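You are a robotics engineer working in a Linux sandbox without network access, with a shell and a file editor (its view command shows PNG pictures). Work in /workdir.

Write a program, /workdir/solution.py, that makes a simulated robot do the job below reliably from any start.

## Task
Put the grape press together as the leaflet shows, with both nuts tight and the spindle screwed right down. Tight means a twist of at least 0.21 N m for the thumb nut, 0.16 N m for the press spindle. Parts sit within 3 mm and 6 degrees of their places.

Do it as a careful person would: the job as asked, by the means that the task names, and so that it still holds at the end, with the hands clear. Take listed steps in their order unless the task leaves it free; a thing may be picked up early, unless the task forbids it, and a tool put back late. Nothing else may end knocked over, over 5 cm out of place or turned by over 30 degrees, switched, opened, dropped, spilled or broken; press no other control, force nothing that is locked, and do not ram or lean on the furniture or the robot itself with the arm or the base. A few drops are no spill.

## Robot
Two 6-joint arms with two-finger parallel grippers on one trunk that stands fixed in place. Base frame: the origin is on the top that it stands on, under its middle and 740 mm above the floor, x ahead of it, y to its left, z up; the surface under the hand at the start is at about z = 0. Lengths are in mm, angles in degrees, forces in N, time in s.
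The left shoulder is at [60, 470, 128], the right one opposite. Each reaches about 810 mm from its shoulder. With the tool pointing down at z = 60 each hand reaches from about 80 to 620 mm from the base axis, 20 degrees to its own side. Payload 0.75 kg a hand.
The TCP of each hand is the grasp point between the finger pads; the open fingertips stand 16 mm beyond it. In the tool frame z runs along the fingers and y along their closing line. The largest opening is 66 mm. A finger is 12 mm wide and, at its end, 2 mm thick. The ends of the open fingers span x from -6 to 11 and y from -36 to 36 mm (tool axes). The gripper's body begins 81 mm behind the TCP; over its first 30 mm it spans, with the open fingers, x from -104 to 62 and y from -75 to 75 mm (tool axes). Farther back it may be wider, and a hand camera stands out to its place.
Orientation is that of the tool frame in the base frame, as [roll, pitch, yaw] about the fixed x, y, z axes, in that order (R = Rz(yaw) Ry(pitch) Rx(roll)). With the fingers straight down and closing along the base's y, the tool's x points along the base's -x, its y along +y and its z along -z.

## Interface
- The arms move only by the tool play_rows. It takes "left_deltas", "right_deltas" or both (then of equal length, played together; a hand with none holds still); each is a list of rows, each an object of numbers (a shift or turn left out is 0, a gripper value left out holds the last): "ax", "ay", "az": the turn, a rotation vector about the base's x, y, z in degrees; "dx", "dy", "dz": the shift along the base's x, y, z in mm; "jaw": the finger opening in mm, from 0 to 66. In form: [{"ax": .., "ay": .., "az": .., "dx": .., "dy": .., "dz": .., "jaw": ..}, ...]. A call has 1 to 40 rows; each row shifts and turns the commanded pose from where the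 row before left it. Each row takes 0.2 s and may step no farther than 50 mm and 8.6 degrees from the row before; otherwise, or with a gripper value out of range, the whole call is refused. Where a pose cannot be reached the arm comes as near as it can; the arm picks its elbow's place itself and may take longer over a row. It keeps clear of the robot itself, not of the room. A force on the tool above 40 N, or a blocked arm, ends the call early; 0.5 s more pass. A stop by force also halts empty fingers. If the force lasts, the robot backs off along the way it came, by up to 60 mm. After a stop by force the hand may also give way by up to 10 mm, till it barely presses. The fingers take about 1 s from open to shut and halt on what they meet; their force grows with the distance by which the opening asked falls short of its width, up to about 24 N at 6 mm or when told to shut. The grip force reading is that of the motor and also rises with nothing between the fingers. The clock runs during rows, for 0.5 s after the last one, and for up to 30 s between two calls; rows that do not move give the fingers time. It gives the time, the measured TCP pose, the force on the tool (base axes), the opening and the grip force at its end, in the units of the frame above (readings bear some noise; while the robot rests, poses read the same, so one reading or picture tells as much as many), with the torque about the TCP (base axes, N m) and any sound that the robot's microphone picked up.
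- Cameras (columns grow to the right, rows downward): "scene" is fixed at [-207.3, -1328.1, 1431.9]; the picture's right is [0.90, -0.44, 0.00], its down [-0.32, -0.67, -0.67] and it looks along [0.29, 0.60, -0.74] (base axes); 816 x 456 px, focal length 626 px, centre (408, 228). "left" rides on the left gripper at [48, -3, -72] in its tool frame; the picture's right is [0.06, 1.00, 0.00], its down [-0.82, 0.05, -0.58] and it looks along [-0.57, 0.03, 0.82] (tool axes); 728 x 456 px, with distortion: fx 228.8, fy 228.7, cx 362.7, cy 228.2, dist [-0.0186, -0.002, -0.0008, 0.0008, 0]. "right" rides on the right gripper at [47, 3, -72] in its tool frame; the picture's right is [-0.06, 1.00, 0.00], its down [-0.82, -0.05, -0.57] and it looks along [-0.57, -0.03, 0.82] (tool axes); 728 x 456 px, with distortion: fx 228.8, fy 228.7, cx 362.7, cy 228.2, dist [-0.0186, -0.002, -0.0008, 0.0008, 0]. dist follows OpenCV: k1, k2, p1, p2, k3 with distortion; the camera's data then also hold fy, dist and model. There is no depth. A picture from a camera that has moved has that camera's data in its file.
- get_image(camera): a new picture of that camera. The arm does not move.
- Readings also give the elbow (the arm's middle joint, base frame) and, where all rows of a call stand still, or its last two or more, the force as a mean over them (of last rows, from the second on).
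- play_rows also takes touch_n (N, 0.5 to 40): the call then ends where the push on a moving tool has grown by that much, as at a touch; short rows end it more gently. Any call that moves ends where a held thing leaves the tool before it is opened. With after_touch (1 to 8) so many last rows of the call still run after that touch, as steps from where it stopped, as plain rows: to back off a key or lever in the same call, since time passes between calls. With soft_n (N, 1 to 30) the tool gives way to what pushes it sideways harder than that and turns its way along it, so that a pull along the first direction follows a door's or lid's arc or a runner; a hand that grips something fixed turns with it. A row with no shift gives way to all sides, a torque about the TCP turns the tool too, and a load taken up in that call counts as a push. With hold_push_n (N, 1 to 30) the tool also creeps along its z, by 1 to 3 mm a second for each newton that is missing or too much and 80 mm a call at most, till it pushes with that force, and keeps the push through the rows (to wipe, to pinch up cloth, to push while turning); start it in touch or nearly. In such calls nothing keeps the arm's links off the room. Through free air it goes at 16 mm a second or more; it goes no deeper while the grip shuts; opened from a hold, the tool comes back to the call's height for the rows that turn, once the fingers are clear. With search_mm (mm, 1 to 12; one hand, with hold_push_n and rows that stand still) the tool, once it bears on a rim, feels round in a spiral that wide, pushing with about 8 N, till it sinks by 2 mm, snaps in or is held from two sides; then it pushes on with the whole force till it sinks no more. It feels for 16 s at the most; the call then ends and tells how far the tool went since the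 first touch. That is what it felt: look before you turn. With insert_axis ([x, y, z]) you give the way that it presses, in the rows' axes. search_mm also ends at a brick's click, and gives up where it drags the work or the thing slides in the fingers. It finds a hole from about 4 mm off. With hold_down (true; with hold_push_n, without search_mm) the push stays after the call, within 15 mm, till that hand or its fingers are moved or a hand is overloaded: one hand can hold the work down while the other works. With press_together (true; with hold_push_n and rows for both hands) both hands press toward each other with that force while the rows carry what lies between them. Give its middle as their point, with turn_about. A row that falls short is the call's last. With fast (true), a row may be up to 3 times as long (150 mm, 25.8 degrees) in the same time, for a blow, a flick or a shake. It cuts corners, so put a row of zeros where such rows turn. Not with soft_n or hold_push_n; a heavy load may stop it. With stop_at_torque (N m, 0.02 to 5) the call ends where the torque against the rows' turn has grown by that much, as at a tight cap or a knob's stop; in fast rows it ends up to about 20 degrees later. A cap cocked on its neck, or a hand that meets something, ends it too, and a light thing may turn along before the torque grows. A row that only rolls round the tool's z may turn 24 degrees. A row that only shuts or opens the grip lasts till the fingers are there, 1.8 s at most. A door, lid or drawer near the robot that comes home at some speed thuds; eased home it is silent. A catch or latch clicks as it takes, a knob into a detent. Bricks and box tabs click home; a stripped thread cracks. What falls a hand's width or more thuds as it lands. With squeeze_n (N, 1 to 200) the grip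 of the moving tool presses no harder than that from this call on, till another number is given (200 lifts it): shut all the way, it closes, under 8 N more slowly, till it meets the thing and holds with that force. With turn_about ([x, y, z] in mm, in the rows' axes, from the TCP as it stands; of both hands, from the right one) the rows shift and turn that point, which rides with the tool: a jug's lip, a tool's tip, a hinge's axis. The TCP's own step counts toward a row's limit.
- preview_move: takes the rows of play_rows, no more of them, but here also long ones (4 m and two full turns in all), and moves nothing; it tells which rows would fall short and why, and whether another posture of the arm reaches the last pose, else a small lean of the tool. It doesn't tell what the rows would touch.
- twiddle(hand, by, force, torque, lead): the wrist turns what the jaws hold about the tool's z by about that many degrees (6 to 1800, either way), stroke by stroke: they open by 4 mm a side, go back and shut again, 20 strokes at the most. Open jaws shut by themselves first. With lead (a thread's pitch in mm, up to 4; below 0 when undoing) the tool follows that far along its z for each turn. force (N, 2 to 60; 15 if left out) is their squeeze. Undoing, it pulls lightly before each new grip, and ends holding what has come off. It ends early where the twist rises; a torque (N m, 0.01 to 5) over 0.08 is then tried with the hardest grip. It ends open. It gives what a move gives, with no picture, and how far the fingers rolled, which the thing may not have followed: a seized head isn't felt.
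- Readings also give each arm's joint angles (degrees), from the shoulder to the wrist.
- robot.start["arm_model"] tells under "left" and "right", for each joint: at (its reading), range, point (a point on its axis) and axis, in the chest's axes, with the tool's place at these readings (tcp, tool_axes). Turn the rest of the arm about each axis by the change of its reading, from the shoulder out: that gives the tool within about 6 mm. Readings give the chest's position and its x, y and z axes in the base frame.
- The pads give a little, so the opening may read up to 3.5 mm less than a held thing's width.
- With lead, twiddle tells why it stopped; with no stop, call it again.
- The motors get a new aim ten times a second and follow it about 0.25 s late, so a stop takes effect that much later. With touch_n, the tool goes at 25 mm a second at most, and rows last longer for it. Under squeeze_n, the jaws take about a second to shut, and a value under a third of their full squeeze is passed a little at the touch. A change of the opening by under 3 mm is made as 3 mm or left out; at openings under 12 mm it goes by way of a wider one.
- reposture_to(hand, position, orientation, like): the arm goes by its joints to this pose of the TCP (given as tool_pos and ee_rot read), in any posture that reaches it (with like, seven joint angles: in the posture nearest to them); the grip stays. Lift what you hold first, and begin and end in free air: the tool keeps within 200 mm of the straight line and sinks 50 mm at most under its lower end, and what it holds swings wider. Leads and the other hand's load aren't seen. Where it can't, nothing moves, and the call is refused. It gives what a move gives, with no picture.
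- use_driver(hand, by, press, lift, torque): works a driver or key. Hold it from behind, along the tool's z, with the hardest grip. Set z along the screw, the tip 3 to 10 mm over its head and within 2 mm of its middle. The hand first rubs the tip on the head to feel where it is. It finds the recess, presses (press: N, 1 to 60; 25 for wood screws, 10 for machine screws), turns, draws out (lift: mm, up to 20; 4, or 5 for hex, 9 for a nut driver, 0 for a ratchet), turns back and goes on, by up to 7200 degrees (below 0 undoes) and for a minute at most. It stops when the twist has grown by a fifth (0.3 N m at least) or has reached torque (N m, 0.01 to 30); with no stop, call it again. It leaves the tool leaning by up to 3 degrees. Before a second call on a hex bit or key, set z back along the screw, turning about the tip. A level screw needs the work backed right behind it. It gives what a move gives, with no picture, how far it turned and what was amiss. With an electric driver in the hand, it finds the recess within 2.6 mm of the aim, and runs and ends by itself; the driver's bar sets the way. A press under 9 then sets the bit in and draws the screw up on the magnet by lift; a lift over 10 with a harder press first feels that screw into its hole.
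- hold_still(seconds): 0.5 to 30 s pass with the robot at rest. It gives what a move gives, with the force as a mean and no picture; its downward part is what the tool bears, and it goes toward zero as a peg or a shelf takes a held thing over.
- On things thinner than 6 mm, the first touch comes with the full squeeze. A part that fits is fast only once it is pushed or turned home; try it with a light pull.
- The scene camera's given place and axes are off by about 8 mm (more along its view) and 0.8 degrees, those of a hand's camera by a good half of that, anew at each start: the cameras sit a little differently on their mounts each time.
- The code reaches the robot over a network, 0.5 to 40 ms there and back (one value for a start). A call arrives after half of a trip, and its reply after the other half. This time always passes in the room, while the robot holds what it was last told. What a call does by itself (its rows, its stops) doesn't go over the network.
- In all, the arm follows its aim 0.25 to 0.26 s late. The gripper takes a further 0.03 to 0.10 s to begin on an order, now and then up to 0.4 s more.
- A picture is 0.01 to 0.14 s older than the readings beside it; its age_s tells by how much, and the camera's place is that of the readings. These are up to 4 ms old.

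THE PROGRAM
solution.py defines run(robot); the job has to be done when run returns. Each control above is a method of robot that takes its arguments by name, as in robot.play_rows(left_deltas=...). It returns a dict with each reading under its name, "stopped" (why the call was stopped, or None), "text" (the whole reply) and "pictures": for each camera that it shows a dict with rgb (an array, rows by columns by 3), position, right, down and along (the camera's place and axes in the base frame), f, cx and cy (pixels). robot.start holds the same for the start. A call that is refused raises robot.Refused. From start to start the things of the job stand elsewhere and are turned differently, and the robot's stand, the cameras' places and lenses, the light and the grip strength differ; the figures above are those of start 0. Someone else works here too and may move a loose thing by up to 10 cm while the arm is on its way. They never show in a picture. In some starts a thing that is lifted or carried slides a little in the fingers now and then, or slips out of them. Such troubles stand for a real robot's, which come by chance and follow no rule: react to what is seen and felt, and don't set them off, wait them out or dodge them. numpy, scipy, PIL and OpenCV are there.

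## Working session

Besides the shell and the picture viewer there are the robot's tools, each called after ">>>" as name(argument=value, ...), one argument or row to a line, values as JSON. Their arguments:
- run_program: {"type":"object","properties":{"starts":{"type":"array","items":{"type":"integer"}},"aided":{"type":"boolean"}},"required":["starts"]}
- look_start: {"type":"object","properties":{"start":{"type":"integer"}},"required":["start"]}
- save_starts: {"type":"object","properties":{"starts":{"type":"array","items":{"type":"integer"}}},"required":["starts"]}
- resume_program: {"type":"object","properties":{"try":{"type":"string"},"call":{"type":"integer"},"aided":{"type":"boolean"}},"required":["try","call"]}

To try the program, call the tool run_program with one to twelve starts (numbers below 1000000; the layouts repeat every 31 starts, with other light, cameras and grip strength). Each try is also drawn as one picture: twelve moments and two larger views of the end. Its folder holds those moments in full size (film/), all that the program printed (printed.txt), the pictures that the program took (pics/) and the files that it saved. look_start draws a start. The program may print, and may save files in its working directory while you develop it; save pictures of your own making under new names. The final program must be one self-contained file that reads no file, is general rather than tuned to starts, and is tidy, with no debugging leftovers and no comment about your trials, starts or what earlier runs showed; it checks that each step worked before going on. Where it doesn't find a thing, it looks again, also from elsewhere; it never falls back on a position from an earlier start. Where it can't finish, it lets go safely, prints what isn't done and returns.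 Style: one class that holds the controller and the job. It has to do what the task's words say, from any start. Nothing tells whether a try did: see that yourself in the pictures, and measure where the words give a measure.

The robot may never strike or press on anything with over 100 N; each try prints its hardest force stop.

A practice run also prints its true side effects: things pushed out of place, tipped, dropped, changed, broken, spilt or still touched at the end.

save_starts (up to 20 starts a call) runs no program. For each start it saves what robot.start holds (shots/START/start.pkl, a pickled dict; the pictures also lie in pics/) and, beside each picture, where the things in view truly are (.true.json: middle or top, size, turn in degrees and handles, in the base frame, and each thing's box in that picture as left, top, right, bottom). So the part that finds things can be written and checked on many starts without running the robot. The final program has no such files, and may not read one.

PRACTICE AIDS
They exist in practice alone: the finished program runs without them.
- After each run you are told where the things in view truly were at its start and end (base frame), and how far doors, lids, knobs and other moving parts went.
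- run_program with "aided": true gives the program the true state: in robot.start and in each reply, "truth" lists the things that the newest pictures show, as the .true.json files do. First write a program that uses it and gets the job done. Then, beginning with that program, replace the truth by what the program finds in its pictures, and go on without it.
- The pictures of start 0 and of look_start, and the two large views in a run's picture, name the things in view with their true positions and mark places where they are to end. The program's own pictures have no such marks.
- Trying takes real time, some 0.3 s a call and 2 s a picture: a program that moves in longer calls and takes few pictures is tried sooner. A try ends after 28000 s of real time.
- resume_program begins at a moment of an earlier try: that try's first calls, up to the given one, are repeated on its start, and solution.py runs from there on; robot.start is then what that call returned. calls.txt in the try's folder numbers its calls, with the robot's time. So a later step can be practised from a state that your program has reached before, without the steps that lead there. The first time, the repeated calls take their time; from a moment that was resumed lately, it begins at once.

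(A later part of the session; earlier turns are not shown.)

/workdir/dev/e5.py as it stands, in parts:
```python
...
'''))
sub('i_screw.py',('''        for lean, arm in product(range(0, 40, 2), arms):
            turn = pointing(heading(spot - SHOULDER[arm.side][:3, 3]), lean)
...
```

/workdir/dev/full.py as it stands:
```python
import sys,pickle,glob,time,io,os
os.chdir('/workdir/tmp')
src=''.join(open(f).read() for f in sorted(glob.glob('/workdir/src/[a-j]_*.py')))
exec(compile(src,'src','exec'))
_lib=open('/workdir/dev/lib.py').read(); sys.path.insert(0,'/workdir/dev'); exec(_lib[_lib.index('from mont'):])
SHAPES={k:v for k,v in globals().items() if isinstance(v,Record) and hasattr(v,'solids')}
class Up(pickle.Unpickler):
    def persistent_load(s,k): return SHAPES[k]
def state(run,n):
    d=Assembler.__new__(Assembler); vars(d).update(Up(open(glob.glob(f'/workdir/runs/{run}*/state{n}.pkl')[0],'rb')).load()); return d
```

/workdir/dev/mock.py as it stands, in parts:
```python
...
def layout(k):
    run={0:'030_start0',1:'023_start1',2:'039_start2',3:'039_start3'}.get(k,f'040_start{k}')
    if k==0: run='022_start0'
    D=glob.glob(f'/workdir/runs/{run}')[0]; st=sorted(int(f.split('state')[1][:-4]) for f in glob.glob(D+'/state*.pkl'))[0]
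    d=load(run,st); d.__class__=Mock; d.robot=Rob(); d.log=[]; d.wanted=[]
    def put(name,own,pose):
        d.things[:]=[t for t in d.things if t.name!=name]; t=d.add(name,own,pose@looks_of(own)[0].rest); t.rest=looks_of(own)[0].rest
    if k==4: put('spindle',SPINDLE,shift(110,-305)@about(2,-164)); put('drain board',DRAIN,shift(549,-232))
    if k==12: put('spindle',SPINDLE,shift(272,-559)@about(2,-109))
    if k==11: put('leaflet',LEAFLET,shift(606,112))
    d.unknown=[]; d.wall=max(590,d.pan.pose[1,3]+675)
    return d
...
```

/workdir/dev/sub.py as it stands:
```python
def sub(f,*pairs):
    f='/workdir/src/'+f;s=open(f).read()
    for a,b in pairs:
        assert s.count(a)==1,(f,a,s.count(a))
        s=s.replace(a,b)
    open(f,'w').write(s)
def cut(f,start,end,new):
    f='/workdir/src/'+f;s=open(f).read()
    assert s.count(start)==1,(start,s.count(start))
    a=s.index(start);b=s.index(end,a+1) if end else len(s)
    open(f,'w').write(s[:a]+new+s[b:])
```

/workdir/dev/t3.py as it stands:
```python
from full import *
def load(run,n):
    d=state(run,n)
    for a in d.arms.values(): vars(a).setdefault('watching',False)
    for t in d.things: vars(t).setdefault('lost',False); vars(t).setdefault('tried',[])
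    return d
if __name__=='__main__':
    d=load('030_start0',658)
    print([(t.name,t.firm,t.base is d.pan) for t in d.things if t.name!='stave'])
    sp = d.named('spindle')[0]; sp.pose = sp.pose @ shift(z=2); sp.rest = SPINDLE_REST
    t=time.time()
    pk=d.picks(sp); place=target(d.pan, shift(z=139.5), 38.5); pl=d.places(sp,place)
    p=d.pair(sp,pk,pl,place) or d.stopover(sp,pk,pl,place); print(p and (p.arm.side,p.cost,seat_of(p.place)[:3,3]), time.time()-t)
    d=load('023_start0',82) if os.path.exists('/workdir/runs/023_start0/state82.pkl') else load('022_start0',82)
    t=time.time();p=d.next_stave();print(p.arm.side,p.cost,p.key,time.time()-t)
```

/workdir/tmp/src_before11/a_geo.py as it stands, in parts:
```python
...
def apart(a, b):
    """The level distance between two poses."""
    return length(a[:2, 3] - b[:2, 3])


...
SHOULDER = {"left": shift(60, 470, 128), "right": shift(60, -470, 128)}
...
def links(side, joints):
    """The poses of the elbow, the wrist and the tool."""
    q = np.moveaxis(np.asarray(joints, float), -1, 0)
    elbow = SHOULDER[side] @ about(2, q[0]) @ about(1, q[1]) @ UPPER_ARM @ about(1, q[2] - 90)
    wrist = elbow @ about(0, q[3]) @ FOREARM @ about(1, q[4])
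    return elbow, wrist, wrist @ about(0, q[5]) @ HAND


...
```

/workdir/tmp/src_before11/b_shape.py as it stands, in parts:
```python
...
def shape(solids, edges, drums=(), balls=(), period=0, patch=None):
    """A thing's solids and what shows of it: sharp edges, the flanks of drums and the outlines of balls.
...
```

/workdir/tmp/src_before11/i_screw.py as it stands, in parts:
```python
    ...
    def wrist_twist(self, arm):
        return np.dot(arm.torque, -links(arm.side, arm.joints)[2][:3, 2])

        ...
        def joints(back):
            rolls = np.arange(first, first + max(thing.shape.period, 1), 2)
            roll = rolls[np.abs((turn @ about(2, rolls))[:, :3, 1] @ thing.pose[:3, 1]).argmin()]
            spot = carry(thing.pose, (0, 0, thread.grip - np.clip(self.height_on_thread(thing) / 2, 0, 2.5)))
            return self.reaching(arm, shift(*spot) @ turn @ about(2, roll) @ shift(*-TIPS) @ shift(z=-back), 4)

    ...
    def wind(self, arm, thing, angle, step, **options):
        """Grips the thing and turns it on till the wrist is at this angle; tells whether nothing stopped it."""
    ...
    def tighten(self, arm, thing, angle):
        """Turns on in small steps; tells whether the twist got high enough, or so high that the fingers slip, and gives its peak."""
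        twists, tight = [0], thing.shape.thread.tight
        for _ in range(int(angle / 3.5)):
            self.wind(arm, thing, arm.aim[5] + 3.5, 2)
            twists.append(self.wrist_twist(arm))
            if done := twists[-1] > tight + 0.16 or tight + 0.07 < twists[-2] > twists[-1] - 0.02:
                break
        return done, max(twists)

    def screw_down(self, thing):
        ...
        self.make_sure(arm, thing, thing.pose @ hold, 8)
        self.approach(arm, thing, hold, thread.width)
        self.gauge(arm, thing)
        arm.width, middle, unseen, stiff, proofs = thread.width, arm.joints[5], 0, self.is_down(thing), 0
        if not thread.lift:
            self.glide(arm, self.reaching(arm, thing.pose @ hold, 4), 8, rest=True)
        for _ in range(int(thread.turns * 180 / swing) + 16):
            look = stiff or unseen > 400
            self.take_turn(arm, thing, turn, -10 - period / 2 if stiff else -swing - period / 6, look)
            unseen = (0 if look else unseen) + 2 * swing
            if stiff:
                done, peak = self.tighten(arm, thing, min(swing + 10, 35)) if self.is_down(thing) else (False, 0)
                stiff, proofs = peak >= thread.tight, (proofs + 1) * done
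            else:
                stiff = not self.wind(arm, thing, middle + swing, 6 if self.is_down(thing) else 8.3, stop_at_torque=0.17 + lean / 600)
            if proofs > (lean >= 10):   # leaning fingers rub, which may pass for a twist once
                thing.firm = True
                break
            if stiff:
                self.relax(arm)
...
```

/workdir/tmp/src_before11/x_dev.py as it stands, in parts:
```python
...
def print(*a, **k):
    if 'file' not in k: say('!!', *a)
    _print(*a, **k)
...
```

```bash
cd /workdir/dev; ./lg 043_start4 "== beam" 150 | grep -v "truth\|line_up\|  wind" | head -130 | cut -c1-130
```

```text
== beam call 563 t=872 cpu=209
563 pick thumb nut left at [268.1 404.   -0.9] w 30 tilt 1 cost 0.5 to [279.5  28.4 174.8]
573   gap 28.4
575   sight True grip change [-0.1  0.3  0.3 -0.1 -0.5 -0. ] on base [-114.    -2.2  204.5   -0.2    0.2   -0.3] tilt 0.2
578   sight True grip change [-0.2  0.3  0.4  0.  -0.5 -0. ] on base [-104.9  -15.2  201.     0.4    0.5    0.1] tilt 0.2
581   height 10.2 of 12.0 off [-0.1  0.2] F [-6.6, 11.9, 4.8] gap 27.1
582   height 10.0 of 12.0 off [-0.1  0. ] F [-4.9, 10.4, 11] gap 27.1
585   sight True grip change [ 0.7  0.3 -0.3 -0.2 -2.8 -0. ] on base [-108.3  -10.4  208.4   -1.9   -1.4   -0.1] tilt 2.6
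588   height 12.3 of 12.0 off [0.4 0.1] F [-0.7, 0.3, 12.4] gap 27.1
589   height -0.3 of 12.0 off [ 0.9 -1. ] F [1.1, -3.2, 10.5] gap 27.1
589   height -0.3 of 12.0 off [ 0.9 -1. ] F [1.1, -3.2, 10.5] gap 27.1
590   sight True grip change [ 1.1  0.4 -0.5 -0.2 -3.2 -0. ] on base  tilt 0.6
590   threaded True [ 1.  -0.5 -0.1]
591   height -0.1 of 12.0 off [ 1. -1.] F [7.3, -16, 9.2] gap 27.1
== thumb nut call 596 t=916 cpu=216
== on thumb nut call 596 t=916 cpu=216
596 stance left 0
601   gauge [-115.    -0.   176.1] change [ 1.2 -0.2  1.   0.1]
609   gauge [-115.     0.   175.7] change [ 0.5 -0.6  0.7 -0.2]
614   gauge [-115.     0.   174.1] change [ 0.  -0.3  0.3 -0.2]
620   gauge [-115.    -0.   172.5] change [ 0.8  1.5 -0.2 -0.6]
626   gauge [-115.     0.   170.9] change [-1.9  1.1 -0.  -1.2]
631   gauge [-115.    -0.   169.2] change [-0.1  0.1  0.2 -0.1]
632 play_rows stopped in row 29 (left hand): the torque grew by the amount asked; the commanded pose is  | stopped in row 29 (left
635   gauge [-115.     0.   169.8] change [1.1 0.2 0.7 0.1]
== thumb nut call 646 t=1101 cpu=226
647 pick thumb nut left at [227.7 230.4  -0.7] w 30 tilt 43 cost 5.9 to [502.5 -20.2 176.2]
648 reposture_to  | 
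657   gap 28.7
659   sight True grip change [ 0.4  0.3 -0.8  0.4  0.2 -0.3] on base [118.5  -0.3 206.9   0.2   0.4  -0.2] tilt 0.3
662   sight True grip change [ 0.2  0.3 -0.5  0.4  0.2 -0.4] on base [115.2   1.  203.7   0.8   0.3  -0.1] tilt 0.5
668   height 9.9 of 12.0 off [ 0.3 -2.3] F [-9.3, 11.2, -0.4] gap 28.7
669   height 9.8 of 12.0 off [ 0.3 -2.4] F [-2.5, 2.7, 6.2] gap 28.7
672   sight True grip change [ 0.2  0.3 -0.5  0.4  0.1 -0.4] on base [113.7  -0.1 203.7   0.6   0.2  -0.1] tilt 0.4
677   height 9.5 of 12.0 off [-0.8  0.4] F [-8.2, 7.4, 2.4] gap 28.7
678   height 9.4 of 12.0 off [-0.4 -0. ] F [-5.8, 7.8, 4.8] gap 28.7
683   sight True grip change [ 1.   0.1 -2.4  0.   0.1 -0. ] on base [112.1   1.4 204.4   0.9   0.1  -0. ] tilt 0.5
688   height -0.2 of 12.0 off [ 0.3 -0.2] F [-5.4, 4.9, -1.1] gap 28.7
688   height -0.2 of 12.0 off [ 0.3 -0.2] F [-5.4, 4.9, -1.1] gap 28.7
689   sight True grip change [-1.1  0.4  1.1 -0.1 -3.5  0.1] on base  tilt 2.8
689   threaded False [ 4.7 -2.2 -1.4]
693   sight True grip change [ 0.2  0.2 -1.8  0.3 -3.6 -0.3] on base [111.8   1.3 205.8  -0.3   0.6   0.1] tilt 1.5
696   height 0.6 of 12.0 off [ 0.5 -0.4] F [0.4, -0.5, 2.9] gap 27.1
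696   height 0.6 of 12.0 off [ 0.5 -0.4] F [0.4, -0.5, 2.9] gap 27.1
697   sight True grip change [-0.8  0.3  0.1  0.3 -4.3 -0.3] on base  tilt 0.3
697   threaded True [ 2.4 -1.2 -0.3]
698   height -1.9 of 12.0 off [ 2.5 -1.5] F [9.7, -9.3, 14.4] gap 27.1
== thumb nut call 705 t=1187 cpu=241
== on thumb nut call 705 t=1187 cpu=241
705 stance right 28
713   gauge [115.   -0.  175.8] change [ 1.   0.2 -0.2 -0.2]
742   gauge [115.    0.  174.5] change [-0.3 -0.3  0.2 -0. ]
766   gauge [115.    0.  172.5] change [-0.2  0.1 -0.6  0. ]
790   gauge [115.   0. 171.] change [-0.5 -0.6 -0.1  0.4]
813   gauge [115.    0.  168.9] change [-0.1  0.2 -0.6 -0. ]
824 play_rows stopped in row 8 (right hand): the torque grew by the amount asked; the commanded pose is  | stopped in row 8 (right
827   gauge [115.    0.  168.1] change [-0.  -0.1 -0.2  1.3]
!! Setback: the fingers did not get round the thumb nut.
837 RECOVER
== trouble call 837 t=1451 cpu=251
== recovered call 840 t=1454 cpu=251
== on thumb nut call 840 t=1454 cpu=251
840 stance right 28
841 reposture_to  | 
847   gauge [115.    0.  168.1] change [0.3 0.1 0.  0.3]
850   gauge [115.    0.  168.3] change [ 0.  -0.5  0.2  0.2]
862   gauge [115.    0.  168.6] change [ 0.  -0.2  0.4 -0. ]
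873   gauge [115.    0.  168.5] change [-0.3  0.  -0.  -0.4]
884   gauge [115.    0.  168.8] change [0.4 0.2 0.4 0.1]
895   gauge [115.    0.  168.5] change [-0.2 -0.6 -0.2  1.9]
907   gauge [115.    0.  168.5] change [ 0.   0.1  0.1 -0.2]
918   gauge [115.    0.  168.4] change [-0.1 -0.1 -0.   0.4]
929   gauge [115.    0.  168.7] change [-0.2  0.   0.4  1.3]
941   gauge [115.    0.  168.6] change [-0.2  0.2 -0.   0. ]
952   gauge [115.    0.  168.3] change [ 0.4 -0.1 -0.2 -0. ]
964   gauge [115.    0.  168.3] change [0.1 0.4 0.1 0.1]
976   gauge [115.    0.  168.2] change [ 0.2 -0.3  0.   2. ]
988   gauge [115.    0.  168.5] change [-0.3 -0.1  0.4  0.8]
999   gauge [115.    0.  168.5] change [0.  0.1 0.  0.8]
1010   gauge [115.    0.  168.6] change [-0.1  0.3  0.2 -0. ]
1021   gauge [115.    0.  168.7] change [ 0.4 -0.1  0.2 -0.1]
1032   gauge [115.    0.  168.4] change [ 0.  -0.2 -0.2  0.1]
1043   gauge [115.    0.  168.6] change [0.4 0.2 0.2 0.6]
1055   gauge [115.    0.  168.6] change [ 0.  -0.1  0.1  0.1]
1067   gauge [115.    0.  168.6] change [-0.1 -0.5  0.1  0. ]
1078   gauge [115.    0.  168.5] change [ 0.3 -0.   0.   1.6]
1089   gauge [115.    0.  168.3] change [-0.  -0.1 -0.1  0.9]
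1100   gauge [115.    0.  168.4] change [-0.4  0.1  0.2  0.3]
1111   gauge [115.    0.  168.4] change [ 0.7  0.1  0.  -0.1]
1123   gauge [115.    0.  168.3] change [-0.1  0.  -0.   2.5]
1134   gauge [115.    0.  168.3] change [ 0.  -0.3  0.2  1.1]
1148 play_rows stopped in row 8 (right hand): the held thing left the tool; the commanded pose is now the | stopped in row 8 (righ
!! Setback: the fingers slid off the thumb nut.
1148 RECOVER
== trouble call 1148 t=1825 cpu=286
== recovered call 1151 t=1828 cpu=286
== on thumb nut call 1151 t=1828 cpu=286
1151 stance right 28
1152 reposture_to  | 
1171   gauge [115.    0.  168.8] change [-0.6 -0.4  0.7 -1.1]
1174   gauge [115.    0.  169.4] change [ 0.2 -0.5  0.6  0.1]
1187   gauge [115.    0.  169.1] change [-0.5  0.6 -0.2 -0. ]
== thumb nut call 1198 t=1915 cpu=315
1199 pick spindle right at [ 175.9 -285.8   14.9] w 9 tilt 24 cost 7.8 to [190.  -20.   13.2]
1210   gap 9.2
1212   sight True grip change [ 0.  0.  0.  0.  0. -0.] on base  tilt 90.1
1214   height 1.8 of 0 off [-0.4  0.3] F [-4.1, -13.7, 7.4] gap 9.2
1215   height -1.5 of 0 off [-0.6 -0.5] F [-0.9, -0.9, 18.8] gap 9.2
1218 pick spindle right at [190.  -20.   13.2] w 9 tilt 24 cost 2.5 to [397.3   1.  136.6]
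!! Setback: the spindle has moved.
1229 RECOVER
== trouble call 1229 t=1970 cpu=330
== recovered call 1230 t=1970 cpu=331
1230 pick spindle right at [212.7 -33.7  14.7] w 9 tilt 1 cost 3.1 to [397.3   1.  136.6]
1240   gap 9.2
1242   sight False grip change [-0.5 -0.1  0.3 -0.7  0.2 -0.1] on base [ -0.7  -0.  197.4   0.3   0.3 120.3] tilt 1.1
1245   sight True grip change [-0.6 -0.1  0.4 -0.6  0.2 -0.1] on base [  0.4   4.8 197.1  -0.    0.7 120. ] tilt 1.1
1248   sight True grip change [-0.6 -0.1  0.4 -0.6  0.3  0.1] on base [ -2.8  -0.9 188.1  -0.3   0.6 120. ] tilt 1.0
1252   height 42.3 of 38.5 off [0.4 0.8] F [-6.8, -5.4, 3.5] gap 9.2
1253   height 42.4 of 38.5 off [0.2 1.9] F [-11.8, -6.2, 6.5] gap 9.2
1256   sight True grip change [-0.5 -0.2  0.2  0.8  0.3  0.2] on base [  1.5  -1.5 189.   -2.3  -0.1 120. ] tilt 1.6
1261   height 31.8 of 38.5 off [-0.2  1. ] F [2, 1.6, 0.6] gap 9.2
1262   height 2.4 of 38.5 off [-2.2  1.8] F [-2.5, -3.8, 5.3] gap 9.2
1263   height 2.5 of 38.5 off [-2.1  2.8] F [-1.2, -2.8, 9.2] gap 9.2
== spindle call 1270 t=2062 cpu=375
== on spindle call 1270 t=2062 cpu=375
1270 stance right 18
1275   gauge [  0.    0.  139.9] change [ -0.3   1.9   0.6 -33.4]
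1278 play_rows stopped in row 3 (right hand): the force on the tool passed its limit at 40 N (the reading | stops so far: 1, the h
!! Setback: the spindle is not seen on its thread.
```

```bash
cd /workdir/dev; sed -i "s/    if k==0: run='022_start0'/    if k==0: run='022_start0'\n    if not glob.glob(f'\/workdir\/runs\/{run}'): run=f'043_start{k}'/" mock.py; (OMP_NUM_THREADS=1 python mock.py 8 10 12 13 14 15 3 > ../tmp/o2 2>&1 &) ; ./lg 043_start4 "^820 " 170 | grep "wind\|gauge\|!!" | awk '$1<935 || $1>1130 && $1<1200' | sed 's/True twist//' | cut -c1-125
```

```text
(no output)
```

```bash
cd /workdir/dev; ./lg 043_start4 "^813 " 170 | grep "wind\|gauge\|!!" | awk '$1+0<910 || $1+0>1135 && $1+0<1200' | sed 's/True twist//' | cut -c1-125
```

```text
813   gauge [115.    0.  168.9] change [-0.1  0.2 -0.6 -0. ]
814   wind -17>21  0.22 tips [114.7   0.7 177.8] F [-7.2, -7.1, -0.5] T [-0.1, -0.36, 0.08] g 27.4
816   wind -17>21  0.17 tips [114.9   0.8 178.1] F [-2.9, -4.8, 0] T [-0.08, -0.21, 0.08] g 27.4
819   wind -17>21  0.20 tips [113.4  -0.7 176.8] F [4.4, 6.3, 4.3] T [-0.49, -0.05, 0.04] g 27.4
822   wind -17>21  0.21 tips [115.6   1.8 175.8] F [4.2, 4.6, 2.4] T [-0.46, -0.09, 0.04] g 27.4
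824   wind -17>19 False twist 0.07 tips [115.8   1.4 178.4] F [-7.5, -7.9, -0.8] T [0.12, -0.21, 0.04] g 27.4
827   gauge [115.    0.  168.1] change [-0.  -0.1 -0.2  1.3]
!! Setback: the fingers did not get round the thumb nut.
847   gauge [115.    0.  168.1] change [0.3 0.1 0.  0.3]
850   gauge [115.    0.  168.3] change [ 0.  -0.5  0.2  0.2]
852   wind -7>-4  0.09 tips [116.2   3.  176.8] F [9, 8.1, 6.6] T [-0.14, 0.2, 0.13] g 29.0
853   wind -4>-0  0.05 tips [116.2   3.  176.8] F [-0.3, -0.8, 1.7] T [0.03, 0.02, 0.08] g 29.0
854   wind -0>3  0.05 tips [116.4   3.2 176.8] F [8.4, 7.7, 8.2] T [-0.26, 0.14, 0.02] g 28.7
855   wind 3>7  0.08 tips [116.3   2.8 176.6] F [-1.5, -0.9, -0.6] T [-0.01, -0.34, -0.05] g 28.1
856   wind 7>11  -0.05 tips [116.2   2.8 176.6] F [-1.4, -0.4, 1.4] T [0.08, -0.22, -0.12] g 27.7
857   wind 11>14  0.16 tips [116.2   2.7 176.6] F [0.6, -1.3, 1.2] T [-0.09, -0.11, 0.11] g 27.4
858   wind 14>17  0.24 tips [116.3   2.4 176.7] F [-5.6, -6.1, 0.1] T [-0.1, -0.28, 0.12] g 27.4
859   wind 17>19  0.31 tips [116.3   2.2 176.6] F [-7, -6.3, -0.4] T [-0.06, -0.37, 0.18] g 27.7
862   gauge [115.    0.  168.6] change [ 0.  -0.2  0.4 -0. ]
863   wind -7>-5  0.09 tips [115.6   2.  176.3] F [-5.1, -4.9, 0.5] T [0.2, -0.12, 0.12] g 29.0
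864   wind -5>-1  0.15 tips [115.6   1.8 176.2] F [4.8, 5.1, 5.4] T [-0.26, 0.09, 0.12] g 29.0
865   wind -1>2  0.12 tips [115.5   1.8 176.3] F [-3.8, -4.2, 0] T [0, -0.26, 0.03] g 28.4
866   wind 2>6  0.02 tips [115.3   1.9 176.2] F [2.1, 2.8, 4.9] T [-0.11, -0.15, -0.07] g 28.1
867   wind 6>10  0.01 tips [115.2   1.9 176.1] F [8.8, 8.3, 10.8] T [-0.34, 0.09, -0.07] g 27.7
868   wind 10>13  0.17 tips [115.3   1.8 176.1] F [4.1, 4.4, 3.7] T [-0.38, -0.04, 0.05] g 27.4
869   wind 13>16  0.20 tips [115.4   1.7 176.1] F [4.6, 3.8, 3.7] T [-0.38, 0.05, 0.12] g 27.4
870   wind 16>19  0.34 tips [115.5   1.5 176.1] F [-1.1, -1.9, -0.1] T [-0.25, -0.21, 0.22] g 27.7
873   gauge [115.    0.  168.5] change [-0.3  0.  -0.  -0.4]
874   wind -7>-4  0.07 tips [115.1   0.6 176.1] F [-1.9, -1.9, 0.5] T [0.03, -0.03, 0.08] g 29.0
875   wind -4>-1  0.01 tips [114.9   0.5 175.8] F [-0.8, 0.6, 2.2] T [-0.07, -0.08, -0.04] g 28.7
876   wind -1>2  0.06 tips [114.7   0.6 175.5] F [1.3, 1.2, 3.1] T [-0.04, -0.2, -0.02] g 28.4
877   wind 2>6  0.08 tips [114.5   0.5 175.3] F [1.5, 1.5, 4.4] T [-0.14, -0.13, -0.01] g 28.1
878   wind 6>9  0.07 tips [114.4   0.5 175. ] F [7, 6.6, 8.1] T [-0.33, 0.07, 0] g 27.7
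879   wind 9>13  0.14 tips [114.2   0.5 175.2] F [-10.4, -9.1, -0.5] T [-0.05, -0.32, 0.02] g 27.4
880   wind 13>16  0.22 tips [114.4   0.5 175.3] F [-5.2, -5.6, 0.5] T [-0.11, -0.09, 0.17] g 27.4
881   wind 16>19  0.31 tips [114.6   0.6 175.4] F [4.1, 4.4, 3.6] T [-0.36, -0.03, 0.21] g 27.7
884   gauge [115.    0.  168.8] change [0.4 0.2 0.4 0.1]
885   wind -7>-4  0.01 tips [114.4  -0.5 175.2] F [-3.4, -2.9, 1.1] T [0.1, -0.18, -0.02] g 28.4
886   wind -4>-1  0.07 tips [114.2  -0.5 174.7] F [-1.4, -1.8, 2.6] T [-0.08, -0.08, 0.02] g 28.1
887   wind -1>3  0.06 tips [113.9  -0.5 174.5] F [4.4, 2.8, 5.3] T [-0.24, 0.21, 0.07] g 27.7
888   wind 3>6  0.08 tips [113.9  -0.3 174.6] F [3, 3.7, 6.5] T [-0.33, 0.15, 0.04] g 27.7
889   wind 6>10  0.09 tips [113.7  -0.  174.5] F [3.4, 3.5, 5.7] T [-0.32, 0.04, 0.01] g 27.4
890   wind 10>13  0.15 tips [113.7   0.1 174.6] F [-5.7, -5.6, -0.1] T [-0.07, -0.14, 0.09] g 27.4
891   wind 13>16  0.19 tips [113.8   0.1 174.7] F [-7, -5.4, 0.3] T [-0.13, -0.17, 0.1] g 27.4
892   wind 16>19  0.24 tips [113.9   0.1 174.8] F [3.7, 3.3, 3.2] T [-0.34, 0.1, 0.19] g 27.7
895   gauge [115.    0.  168.5] change [-0.2 -0.6 -0.2  1.9]
897   wind -8>-4  0.09 tips [115.2   0.6 174.7] F [-1.2, -1.2, 1.6] T [0.05, -0.07, 0.09] g 29.0
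898   wind -4>-1  0.10 tips [115.1   0.6 174.7] F [-10.2, -9.7, -0.3] T [0.11, -0.24, 0.06] g 28.7
899   wind -1>3  -0.06 tips [114.8   0.4 174.4] F [-13.9, -14, -4.5] T [0.18, -0.22, -0.09] g 28.1
900   wind 3>6  0.06 tips [114.8   0.6 174.5] F [4.5, 3.9, 5.9] T [-0.3, 0.16, 0.03] g 28.1
901   wind 6>10  0.02 tips [115.    0.8 174.7] F [-0.5, -1.5, 1.4] T [-0.17, -0.04, -0.05] g 27.7
902   wind 10>13  0.13 tips [115.    0.9 174.8] F [-11.1, -11.1, 0.6] T [0.01, -0.27, 0.04] g 27.4
903   wind 13>16  0.16 tips [115.    1.2 175.3] F [-6.6, -5.6, -0.3] T [-0.06, -0.14, 0.11] g 27.4
904   wind 16>19  0.32 tips [115.4   1.3 175.3] F [-1.8, -0.9, -0.2] T [-0.04, -0.34, 0.22] g 27.7
907   gauge [115.    0.  168.5] change [ 0.   0.1  0.1 -0.2]
908   wind -7>-5  0.12 tips [115.6   1.1 175.5] F [3.9, 3.7, 3.1] T [-0.17, 0.12, 0.12] g 29.0
909   wind -5>-1  0.11 tips [115.3   0.9 175.4] F [-0.9, -0.9, -0.3] T [-0.12, 0, 0.08] g 29.0
1136   wind -7>-4  0.11 tips [115.7   1.6 174.6] F [0.8, -1.3, 0.3] T [-0.03, 0.21, 0.19] g 29.4
1137   wind -4>-1  0.01 tips [115.6   1.7 174.8] F [0.8, 0.2, 0.1] T [0.09, 0.13, 0.09] g 29.0
1138   wind -1>3  0.06 tips [115.6   1.7 174.9] F [0.6, -1.8, 0.6] T [-0.03, 0.06, 0.08] g 28.7
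1139   wind 3>6  0.06 tips [115.7   2.  175. ] F [6.1, 8, 5.6] T [-0.25, 0.17, 0.04] g 28.4
1140   wind 6>10  0.07 tips [116.1   2.5 175.2] F [8, 8.6, 5.3] T [-0.25, 0.04, 0.01] g 28.1
1141   wind 10>13  0.09 tips [115.7   2.2 175.1] F [-2.1, -2.2, -0.1] T [-0.08, -0.21, -0.01] g 27.7
1142   wind 13>17  0.10 tips [116.    2.4 175.3] F [7.1, 7.8, 6] T [-0.34, 0.1, 0.03] g 27.4
1143   wind 17>20  0.18 tips [116.1   2.2 175.3] F [-2.8, -2, -0.3] T [-0.03, -0.19, 0.12] g 27.4
1145   wind -17>21  0.27 tips [115.8   1.9 175.9] F [8.1, 8.1, 9.9] T [-0.37, 0.12, 0.22] g 27.7
!! Setback: the fingers slid off the thumb nut.
1171   gauge [115.    0.  168.8] change [-0.6 -0.4  0.7 -1.1]
1174   gauge [115.    0.  169.4] change [ 0.2 -0.5  0.6  0.1]
1177   wind -8>-4  -0.12 tips [115.2   1.  174.1] F [-6.3, -5.9, 0] T [0.2, -0.2, -0.14] g 28.7
1178   wind -4>-1  -0.04 tips [114.7   0.7 173.6] F [-13, -12.9, -6] T [0.03, -0.27, -0.14] g 28.1
1179   wind -1>2  0.09 tips [114.4   0.3 173.3] F [-4.2, -3.5, 0.4] T [-0.12, -0.08, 0.03] g 27.7
1180   wind 2>6  0.02 tips [114.5   0.7 173.4] F [9.8, 10.2, 10.4] T [-0.43, 0.1, -0.08] g 27.4
1181   wind 6>9  0.11 tips [114.5   0.7 173.6] F [-11.9, -12.7, -3.1] T [0.05, -0.3, 0.03] g 27.4
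1182   wind 9>12  0.18 tips [114.7   0.8 173.7] F [5.5, 5.6, 5] T [-0.48, 0.07, 0.07] g 27.4
1183   wind 12>16  0.32 tips [115.1   1.4 174.2] F [5.4, 5.7, 5] T [-0.49, 0.06, 0.21] g 27.4
1184   wind 16>19  0.33 tips [115.2   1.5 174.6] F [-7, -7, -0.9] T [-0.08, -0.29, 0.23] g 27.7
1187   gauge [115.    0.  169.1] change [-0.5  0.6 -0.2 -0. ]
1188   wind -7>-4  0.05 tips [114.9   0.7 174.2] F [6.1, 4.2, 3.1] T [0.19, -0.07, 0.09] g 29.0
1189   wind -4>-1  -0.01 tips [114.7   0.3 173.9] F [3.4, 4.3, 4.1] T [0.04, -0.2, -0.07] g 28.4
1190   wind -1>3  0.04 tips [114.3   0.2 173.8] F [-0.4, -1.3, 0.8] T [0.11, -0.2, 0] g 28.1
1191   wind 3>6  0.07 tips [114.1   0.2 173.2] F [0.7, 2.5, 0.8] T [-0.09, -0.17, -0.02] g 27.7
1192   wind 6>10  0.09 tips [114.1   0.3 173.2] F [9.4, 11.3, 11] T [-0.38, 0.06, -0.01] g 27.4
1193   wind 10>13  0.18 tips [114.2   0.5 173.7] F [-5.7, -6.8, -0.4] T [-0.12, -0.31, 0.04] g 27.4
1194   wind 13>16  0.29 tips [114.4   0.6 174.3] F [3.8, 5.4, 3.4] T [-0.46, -0.15, 0.11] g 27.4
1195   wind 16>19  0.28 tips [114.7   0.7 174.6] F [4.9, 4.6, 3.7] T [-0.4, 0.08, 0.21] g 27.7
!! Setback: the spindle has moved.
!! Setback: the spindle is not seen on its thread.
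!! Setback: the fingers slid off the spindle.
!! Setback: the fingers slid off the spindle.
!! Setback: the fingers slid off the spindle.
!! Setback: the fingers slid off the spindle.
!! Setback: the fingers slid off the spindle.
!! FAILED 1382 RuntimeError('a step was tried too often')
```

```bash
cd /workdir/dev; python - <<'EOF'
from sub import *
sub('i_screw.py',
('''        """Turns on in small steps; tells whether the twist got high enough, or so high that the fingers slip, and gives its peak."""
        twists, tight = [0], thing.shape.thread.tight
        for _ in range(int(angle / 3.5)):
            self.wind(arm, thing, arm.aim[5] + 3.5, 2)
            twists.append(self.wrist_twist(arm))
            if done := twists[-1] > tight + 0.16 or tight + 0.07 < twists[-2] > twists[-1] - 0.02:
                break
''','''        """Turns on in small steps, by the angle and a little farther while the twist is high.

        Tells whether the twist got high enough, or so high that the fingers slip, and gives its peak."""
        twists, tight = [0], thing.shape.thread.tight
        for turned in np.arange(3.5, angle + 10, 3.5):
            self.wind(arm, thing, arm.aim[5] + 3.5, 2)
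            twists.append(self.wrist_twist(arm))
            done = twists[-1] > tight + 0.16 or tight + 0.07 < twists[-2] > twists[-1] - 0.02
            if done or turned > angle - 3 and twists[-1] < tight + 0.03:
                break
'''),
('''-10 - period / 2 if stiff''','''-10 - lean / 4 - period / 2 if stiff'''),
('''self.tighten(arm, thing, min(swing + 10, 35))''','''self.tighten(arm, thing, 35)'''))
EOF
./lg 043_start9 "== pressing" 190 | grep -v "truth\|line_up\|  wind" | head -40 | cut -c1-190; awk '$1>=634 && $1<=646' ../runs/043_start9/trace.txt | cut -c1-210;  awk '$1>=876 && $1<=884' ../runs/043_start9/trace.txt | cut -c1-210
```

```text
== pressing plate call 603 t=927 cpu=233
603 pick beam left at [320.3 398.6  -0.2] w 32 tilt 10 cost 6.8 to [450.  50.   0.]
614   gap 32.0
616   sight True grip change [ 0.1  0.1 -0.2  0.5 -0.3  0.1] on base  tilt 1.0
618   height 2.3 of 0 off [-0.1  2.2] F [7.1, -4.4, 14.9] gap 32.0
619   height 2.4 of 0 off [ 3.9 -2.3] F [-7.5, 8.1, 8.2] gap 32.0
622 pick beam right at [450.  50.   0.] w 32 tilt 25 cost 5.7 to [ 292.  -153.3  149. ]
637   gap 32.0
638 play_rows stopped in row 5 (right hand): the force on the tool passed its limit at 40 N (the reading | stops so far: 1, the hardest at 40 N stopped in row 5 (right hand): the force on th
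!! Setback: the arm was stopped on its way.
638 RECOVER
== trouble call 638 t=977 cpu=235
642 reposture_to  | stops so far: 1, the hardest at 40 N
643 play_rows stopped in row 8 (right hand): the force on the tool passed its limit at 40 N (the reading | stops so far: 2, the hardest at 40 N stopped in row 8 (right hand): the force on th
!! Setback: the arm was stopped on its way.
643 RECOVER
== trouble call 643 t=983 cpu=236
647 reposture_to  | stops so far: 2, the hardest at 40 N
650   sight True grip change [ 1.  -0.2  2.1  0.  -4.5  0.2] on base  tilt 4.2
652   height 1.8 of 0 off [-1.8 -2.3] F [2.2, -2.4, 11.3] gap 32.0
653   height 1.2 of 0 off [-0.7 -2. ] F [-2.2, -4.2, 21.5] gap 32.0
== recovered call 656 t=1010 cpu=237
656 pick beam right at [ 470. -430.    0.] w 32 tilt 0 cost 0.7 to [ 292.  -153.3  149. ]
666   gap 31.6
668   sight True grip change [ 0.  -0.3 -0.3  0.3 -0.2 -0.3] on base [  2.    0.1 211.6   0.2   0.    0.4] tilt 0.4
670   sight True grip change [ 0.  -0.3 -0.2  0.2 -0.2 -0.3] on base [  0.7   1.1 196.7   0.2  -0.    0.4] tilt 0.4
676   height 30.6 of 38.0 off [-0.4  0.1] F [-3.2, -6.5, -2.5] gap 31.6
676   height 30.6 of 38.0 off [-0.4  0.1] F [-3.2, -6.5, -2.5] gap 31.6
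677   sight True grip change [-0.  -0.3 -0.3  0.1  1.4 -0.3] on base  tilt 2.5
677   threaded True [-114.2   -0.6   26.3  115.6    0.4   35.1]
678   height 1.3 of 38.0 off [-0.4  0.3] F [6.5, 7.5, 2.3] gap 31.6
== beam call 683 t=1042 cpu=241
683 pick thumb nut left at [185.1 328.1  -1.8] w 30 tilt 36 cost 5.5 to [ 177.5 -153.8  175.3]
696   gap 28.9
698   sight True grip change [ 0.7  0.1 -0.2  0.   0.   0. ] on base [116.9   1.5 204.9   0.4   0.1   0. ] tilt 0.1
701   sight True grip change [ 0.7  0.1 -0.2  0.   0.   0. ] on base [103.5 -28.1 203.1  -0.4   0.3  -0.4] tilt 0.6
704   height 1.1 of 12.0 off [-0.  -0.5] F [-2.6, 7.5, -1.1] gap 28.9
704   height 1.1 of 12.0 off [-0.  -0.5] F [-2.6, 7.5, -1.1] gap 28.9
705   sight True grip change [ 0.7  0.2 -0.2  0.   0.4  0. ] on base  tilt 0.9
705   threaded True [0.1 0.5 1.1]
634 play_ r 1 d [-0.2 -0.2  0.6  0.   0.   0. ] p [457.8  48.   18.2] q [ 48.   58.   39.1  16.6  63.4 -47.6] F [13.9, 15.8, -1.2] T [-0.14, 0.15, 0.08] g 49.9 0.0 
635 play_ r 1 d [ -2.5   0.1 -14.7  -1.1   0.7   0.3] p [457.8  47.2  17.5] q [ 48.   57.9  39.4  16.5  63.2 -47.6] F [-4.5, -5.2, -1.0] T [0.1, 0.0, -0.03] g 49.9 0.5 
636 play_ r 1 d [0 0 0 0 0 0] p [458.5  48.3  20. ] q [ 48.   57.9  39.   16.5  63.5 -47.6] F [1.4, 1.4, 0.0] T [-0.4, 0.09, 0.08] g 32.0 33.1 
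637 play_ r 5 d [ 2.1  2.  50.   1.8 -1.8  0.1] p [458.1  47.7  38.3] q [ 48.   57.7  35.7  15.8  67.4 -46.7] F [1.8, 3.0, -8.4] T [0.16, -0.07, -0.05] g 32.0 32.8 
638 play_ r 36 d [-165.  -203.1  139.3  -16.1   -0.5   90. ] p [446.7  31.1  21.4] q [ 47.6  57.6  38.2  16.1  70.8 -53. ] F [-10.1, -12.1, -4.0] T [-0.08, 0.19, 0.07] g 32.0 33.1 STOP
640 play_ r 1 d [ 3.5  3.7 26.5  2.  -1.7  0. ] p [449.4  33.2  28.4] q [ 47.6  57.6  37.   15.9  71.1 -52.9] F [0.4, 0.1, -6.9] T [-0.1, 0.02, 0.03] g 32.0 33.0 
641 play_ r 9 d [ 1.3  0.9 43.3 -0.2  0.1 -0.1] p [454.9  39.2  96. ] q [ 47.7  60.8  18.1  14.9  84.2 -48.8] F [-8.5, -8.0, -5.6] T [0.19, -0.08, 0.0] g 32.0 33.2 
642 repos r 0 d [0 0 0 0 0 0] p [445.9  27.2  49.8] q [ 47.6  61.7  24.   14.5  83.9 -48.7] F [13.1, 13.8, -5.4] T [-0.11, 0.18, 0.05] g 32.0 32.9 
643 play_ r 40 d [ 106.1 -306.8   54.9    2.2   -5.3   -1.4] p [477.3 -17.6  29.9] q [ 42.5  60.1  30.9  15.2  82.2 -54.6] F [0.5, 1.5, -2.2] T [0.0, 0.15, 0.05] g 32.0 32.7 STOP
645 play_ r 1 d [ 3.5  3.1 25.3  1.8 -1.9  0. ] p [476.4 -15.3  32. ] q [ 42.7  60.   30.6  15.1  82.3 -54.4] F [1.4, 0.8, -6.8] T [-0.03, 0.03, 0.01] g 32.0 33.2 
646 play_ r 9 d [-0.8  0.2 69.   2.7 -2.8 -0.1] p [480.  -10.6 122.3] q [ 42.8  57.4  19.   14.9  90.5 -51.9] F [-7.4, -7.6, -5.0] T [0.07, -0.12, -0.01] g 32.0 33.0 
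876 play_ r 4 d [-4.9 -7.2  0.1 -0.4  0.2  0.1] p [ 293.9 -153.9  228.4] q [ 54.2   3.8  85.4  -1.3  86.8 -68.4] F [10.2, 12.6, 15.0] T [0.08, 0.09, -0.03] g 44.1 0.0 
877 play_ r 4 d [ 4.   7.4 -1.2  0.7 -0.4  0. ] p [ 294.6 -153.9  228.4] q [ 54.1   3.9  85.2  -1.4  86.9 -68.4] F [-2.7, -3.3, 11.1] T [-0.26, 0.4, 0.0] g 44.9 0.1 
878 play_ r 4 d [ 0.2  0.8 -0.9 -0.2  0.   0.2] p [ 295.1 -153.5  228.3] q [ 54.2   4.3  84.8  -1.5  87.3 -68.5] F [-2.9, -6.8, 13.3] T [-0.19, 0.31, -0.01] g 46.0 2.2 
879 play_ r 4 d [-4.8 -9.2 -1.7 -0.9  0.6 -0.1] p [ 293.5 -154.1  228.5] q [ 54.2   3.6  85.7  -1.4  86.5 -68.4] F [11.6, 15.4, 22.5] T [-0.3, 0.44, 0.0] g 43.3 0.1 
880 play_ r 4 d [ 4.3  8.7 -0.6  0.9 -0.6  0.1] p [ 294.7 -153.1  228.1] q [ 54.4   4.2  84.9  -1.8  87.2 -68.4] F [1.7, 0.7, 21.9] T [-0.61, 0.47, 0.0] g 45.6 1.3 
881 play_ r 4 d [-5.  -9.1 -2.  -1.4  0.5 -0.1] p [ 294.  -153.8  228.9] q [ 54.4   3.4  85.8  -1.7  86.2 -68.4] F [-0.7, -0.9, -0.4] T [0.01, -0.04, -0.02] g 44.9 0.0 STOP
882 play_ r 4 d [ -6.   -7.4 -10.9  -1.7   1.3   0.1] p [ 291.9 -157.6  228.8] q [ 54.2   2.2  87.4  -1.6  85.3 -68.2] F [8.3, 9.0, 15.0] T [0.04, 0.24, -0.01] g 43.3 0.1 
883 play_ r 4 d [ 4.2  7.7 -0.5 -1.   0.8 -0.1] p [ 291.4 -156.9  227.4] q [ 54.3   4.5  84.7  -1.6  89.  -68.3] F [-1.9, -3.4, 15.1] T [-0.34, 0.35, 0.03] g 43.7 3.8 
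884 play_ r 4 d [ 3.3  4.9 -1.   1.3 -0.7  0.2] p [ 290.2 -152.5  227.7] q [ 54.7   4.2  85.   -1.2  87.7 -68.3] F [-5.1, -4.6, 20.0] T [-0.68, 0.62, -0.01] g 44.5 5.6 
```

```bash
cd /workdir/dev; cat > t37.py <<'EOF'
from t3 import *
res={}
for f in glob.glob('/workdir/runs/04[123]_*/joints.pkl'):
    for j in pickle.load(open(f,'rb')):
        if not j['ok'] or len(j['aims'])<3: continue
        dq=j['q']-j['q0']; da=j['aims'][-1]-j['aims'][-3]; T=links(j['side'],j['q'])[2]
        r=apart(T,SHOULDER[j['side']])
        for k in (1,2):
            if abs(dq[k])>1.5 and da[k]*dq[k]>0 and len(j['aims'])>6:
                res.setdefault((k,j['held'] or '-',dq[k]>0),[]).append((r,(j['a']-j['q'])[k],j['q'][2]))
for key in sorted(res):
    a=np.array(res[key]); s=''
    for lo,hi in ((200,400),(400,500),(500,580),(580,800)):
        m=(a[:,0]>=lo)&(a[:,0]<hi)
        s+=f' | {lo}: {np.median(a[m,1]):5.2f} ({m.sum():3d})' if m.sum() else ' |'+' '*17
    print(f'{key[0]} {key[1]:15s} {"+" if key[2] else "-"}',s)
EOF
python t37.py; cat ../tmp/o2 | sed 's/sta\.//g'
```

```text
1 -               -  | 200: -1.31 (521) | 400: -2.14 ( 88) | 500: -2.39 ( 42) | 580: -2.67 ( 16)
1 -               +  | 200: -0.02 (115) | 400: -0.16 (200) | 500: -0.28 (120) | 580: -0.40 ( 33)
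1 beam            -  | 200: -1.35 (  1) | 400: -2.90 (  3) | 500: -2.95 (  4) | 580: -1.33 (  1)
1 beam            +  |                  | 400: -0.53 (  9) | 500: -0.50 (  6) | 580: -1.02 (  6)
1 drain board     +  |                  | 400: -0.03 (  4) | 500: -0.27 (  2) | 580: -0.60 (  5)
1 hoop            +  |                  | 400: -0.52 (  3) | 500:  0.02 (  6) | 580: -0.55 (  2)
1 pressing plate  +  |                  | 400: -0.41 (  6) | 500: -0.38 (  4) | 580: -0.19 (  3)
1 spindle         -  | 200: -2.52 (  1) | 400: -2.83 (  1) |                  |                 
1 spindle         +  | 200: -0.35 (  3) | 400: -0.19 (  6) | 500: -0.30 (  2) |                 
1 stave           -  | 200: -1.64 (120) | 400: -2.07 ( 11) | 500: -2.65 (  7) | 580: -3.01 (  1)
1 stave           +  | 200: -0.04 (  7) | 400: -0.12 ( 73) | 500: -0.35 ( 79) | 580: -0.38 ( 27)
1 thumb nut       -  | 200: -1.52 (  3) |                  |                  |                 
1 thumb nut       +  |                  | 400: -0.36 (  9) | 500: -0.37 ( 10) | 580: -0.55 (  9)
2 -               -  | 200: -0.80 (118) | 400: -0.73 (209) | 500: -0.79 (126) | 580: -0.63 ( 32)
2 -               +  | 200:  0.11 (524) | 400:  0.05 (119) | 500: -0.02 ( 51) | 580:  0.17 (  8)
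2 beam            -  |                  | 400: -0.89 (  1) | 500: -1.67 (  1) | 580: -0.65 (  7)
2 beam            +  | 200: -0.17 (  1) | 400:  0.13 ( 13) | 500: -0.07 (  6) | 580:  0.20 (  3)
2 drain board     -  |                  |                  |                  | 580: -0.75 (  3)
2 hoop            -  |                  |                  | 500: -1.20 (  2) |                 
2 pressing plate  +  |                  | 400:  0.25 (  5) | 500:  0.37 (  4) | 580:  0.04 (  4)
2 spindle         -  | 200: -0.81 (  2) | 400: -1.24 (  3) |                  |                 
2 spindle         +  | 200:  0.21 (  1) | 400: -0.13 (  3) | 500:  0.18 (  1) | 580: -0.11 (  2)
2 stave           -  | 200: -0.78 (120) | 400: -0.90 ( 46) | 500: -0.86 ( 56) | 580: -0.58 ( 21)
2 stave           +  | 200: -0.04 (  6) | 400: -0.03 ( 48) | 500: -0.12 ( 57) | 580: -0.12 ( 16)
2 thumb nut       -  |                  | 400: -0.28 (  2) | 500: -1.55 (  1) |                 
2 thumb nut       +  | 200:  0.28 (  3) |                  |                  |                 
8 OK 52s dra.r17/2:0 r12/42:8 r28/10:3 r12/10:7 r12/30:5 r12/30:4 r12/0:1 r12/10:4 r12/12:1 r12/10:4 r12/0:1 r12/0:1 r12/0:1 hoo.l19/42:6 pre.r34/0:0 bea.l32/2:2> bea.r32/10:1 thu.l30/36:3 Sr20 thu.l30/20:3> thu.r30/0:1 Sr0 spi.r9/37:1 Sr4
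```

```bash
cd /workdir/dev; cat > t38.py <<'EOF'
from t3 import *
np.set_printoptions(precision=1,suppress=True,linewidth=200)
for f in sorted(glob.glob('/workdir/runs/04[123]_*/joints.pkl')):
    J=pickle.load(open(f,'rb')); prev=None
    for i,j in enumerate(J):
        if j['held'] in ('beam','pressing plate','hoop','spindle') and prev!=j['held']:
            T0,T1,A=(links(j['side'],q)[2] for q in (j['q0'],j['q'],j['a']))
            r=apart(T0,SHOULDER[j['side']])
            if r>520: print(f[14:27],j['held'][:6],f'r {r:.0f} rose {T1[2,3]-T0[2,3]:.0f} q0',j['q0'][1:3],'q',j['q'][1:3],'lead',(j['a']-j['q'])[1:3], 'next ok',J[i+1]['ok'])
        prev=j['held']
EOF
python t38.py
```

```text
041_start12/j beam r 603 rose 3 q0 [29.8 50.6] q [29.5 50.7] lead [-3.2 -0.5] next ok True
041_start12/j beam r 606 rose -15 q0 [36.7 36.8] q [35.6 41.7] lead [-3.8  0.2] next ok True
041_start7/jo hoop r 534 rose 22 q0 [26.4 97.5] q [24.  96.5] lead [-2.6 -0.9] next ok True
041_start7/jo hoop r 657 rose -13 q0 [48.7 30.1] q [46.5 36.6] lead [-3.8  0.8] next ok True
042_start4/jo pressi r 576 rose -14 q0 [33.3 44.7] q [32.5 48.7] lead [-3.3  0.3] next ok True
042_start4/jo beam r 568 rose -17 q0 [40.7 29.4] q [40.4 33.1] lead [-3.3 -0.6] next ok True
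042_start43/j beam r 623 rose 40 q0 [53.2 47. ] q [52.1 41.4] lead [-3.9 -0.7] next ok False
042_start6/jo beam r 607 rose 15 q0 [45.7 63.9] q [44.5 62.9] lead [-3.8 -0.9] next ok True
043_start10/j pressi r 599 rose -8 q0 [31.3 51. ] q [28.7 57.3] lead [-3.3  0. ] next ok True
043_start11/j pressi r 622 rose 22 q0 [36.7 69.1] q [35.3 67.3] lead [-3.1 -1.1] next ok True
043_start4/jo pressi r 576 rose -13 q0 [33.2 44.2] q [32.4 48.1] lead [-3.3  0.3] next ok True
043_start4/jo spindl r 554 rose -11 q0 [28.2 79.2] q [28.1 81.7] lead [-3.1  0.1] next ok True
043_start43/j beam r 619 rose 35 q0 [51.7 49.3] q [50.5 44.6] lead [-3.8 -1.1] next ok True
043_start8/jo beam r 590 rose 17 q0 [46.9 56.5] q [45.8 55.3] lead [-3.7 -1.4] next ok True
043_start9/jo hoop r 578 rose 23 q0 [33.8 84.8] q [31.5 84. ] lead [-3. -1.] next ok True
043_start9/jo hoop r 640 rose -11 q0 [42.  43.7] q [41.2 46.9] lead [-3.5  0.4] next ok True
043_start9/jo beam r 654 rose 18 q0 [57.8 39. ] q [57.6 35.9] lead [-4.2 -0.2] next ok False
```

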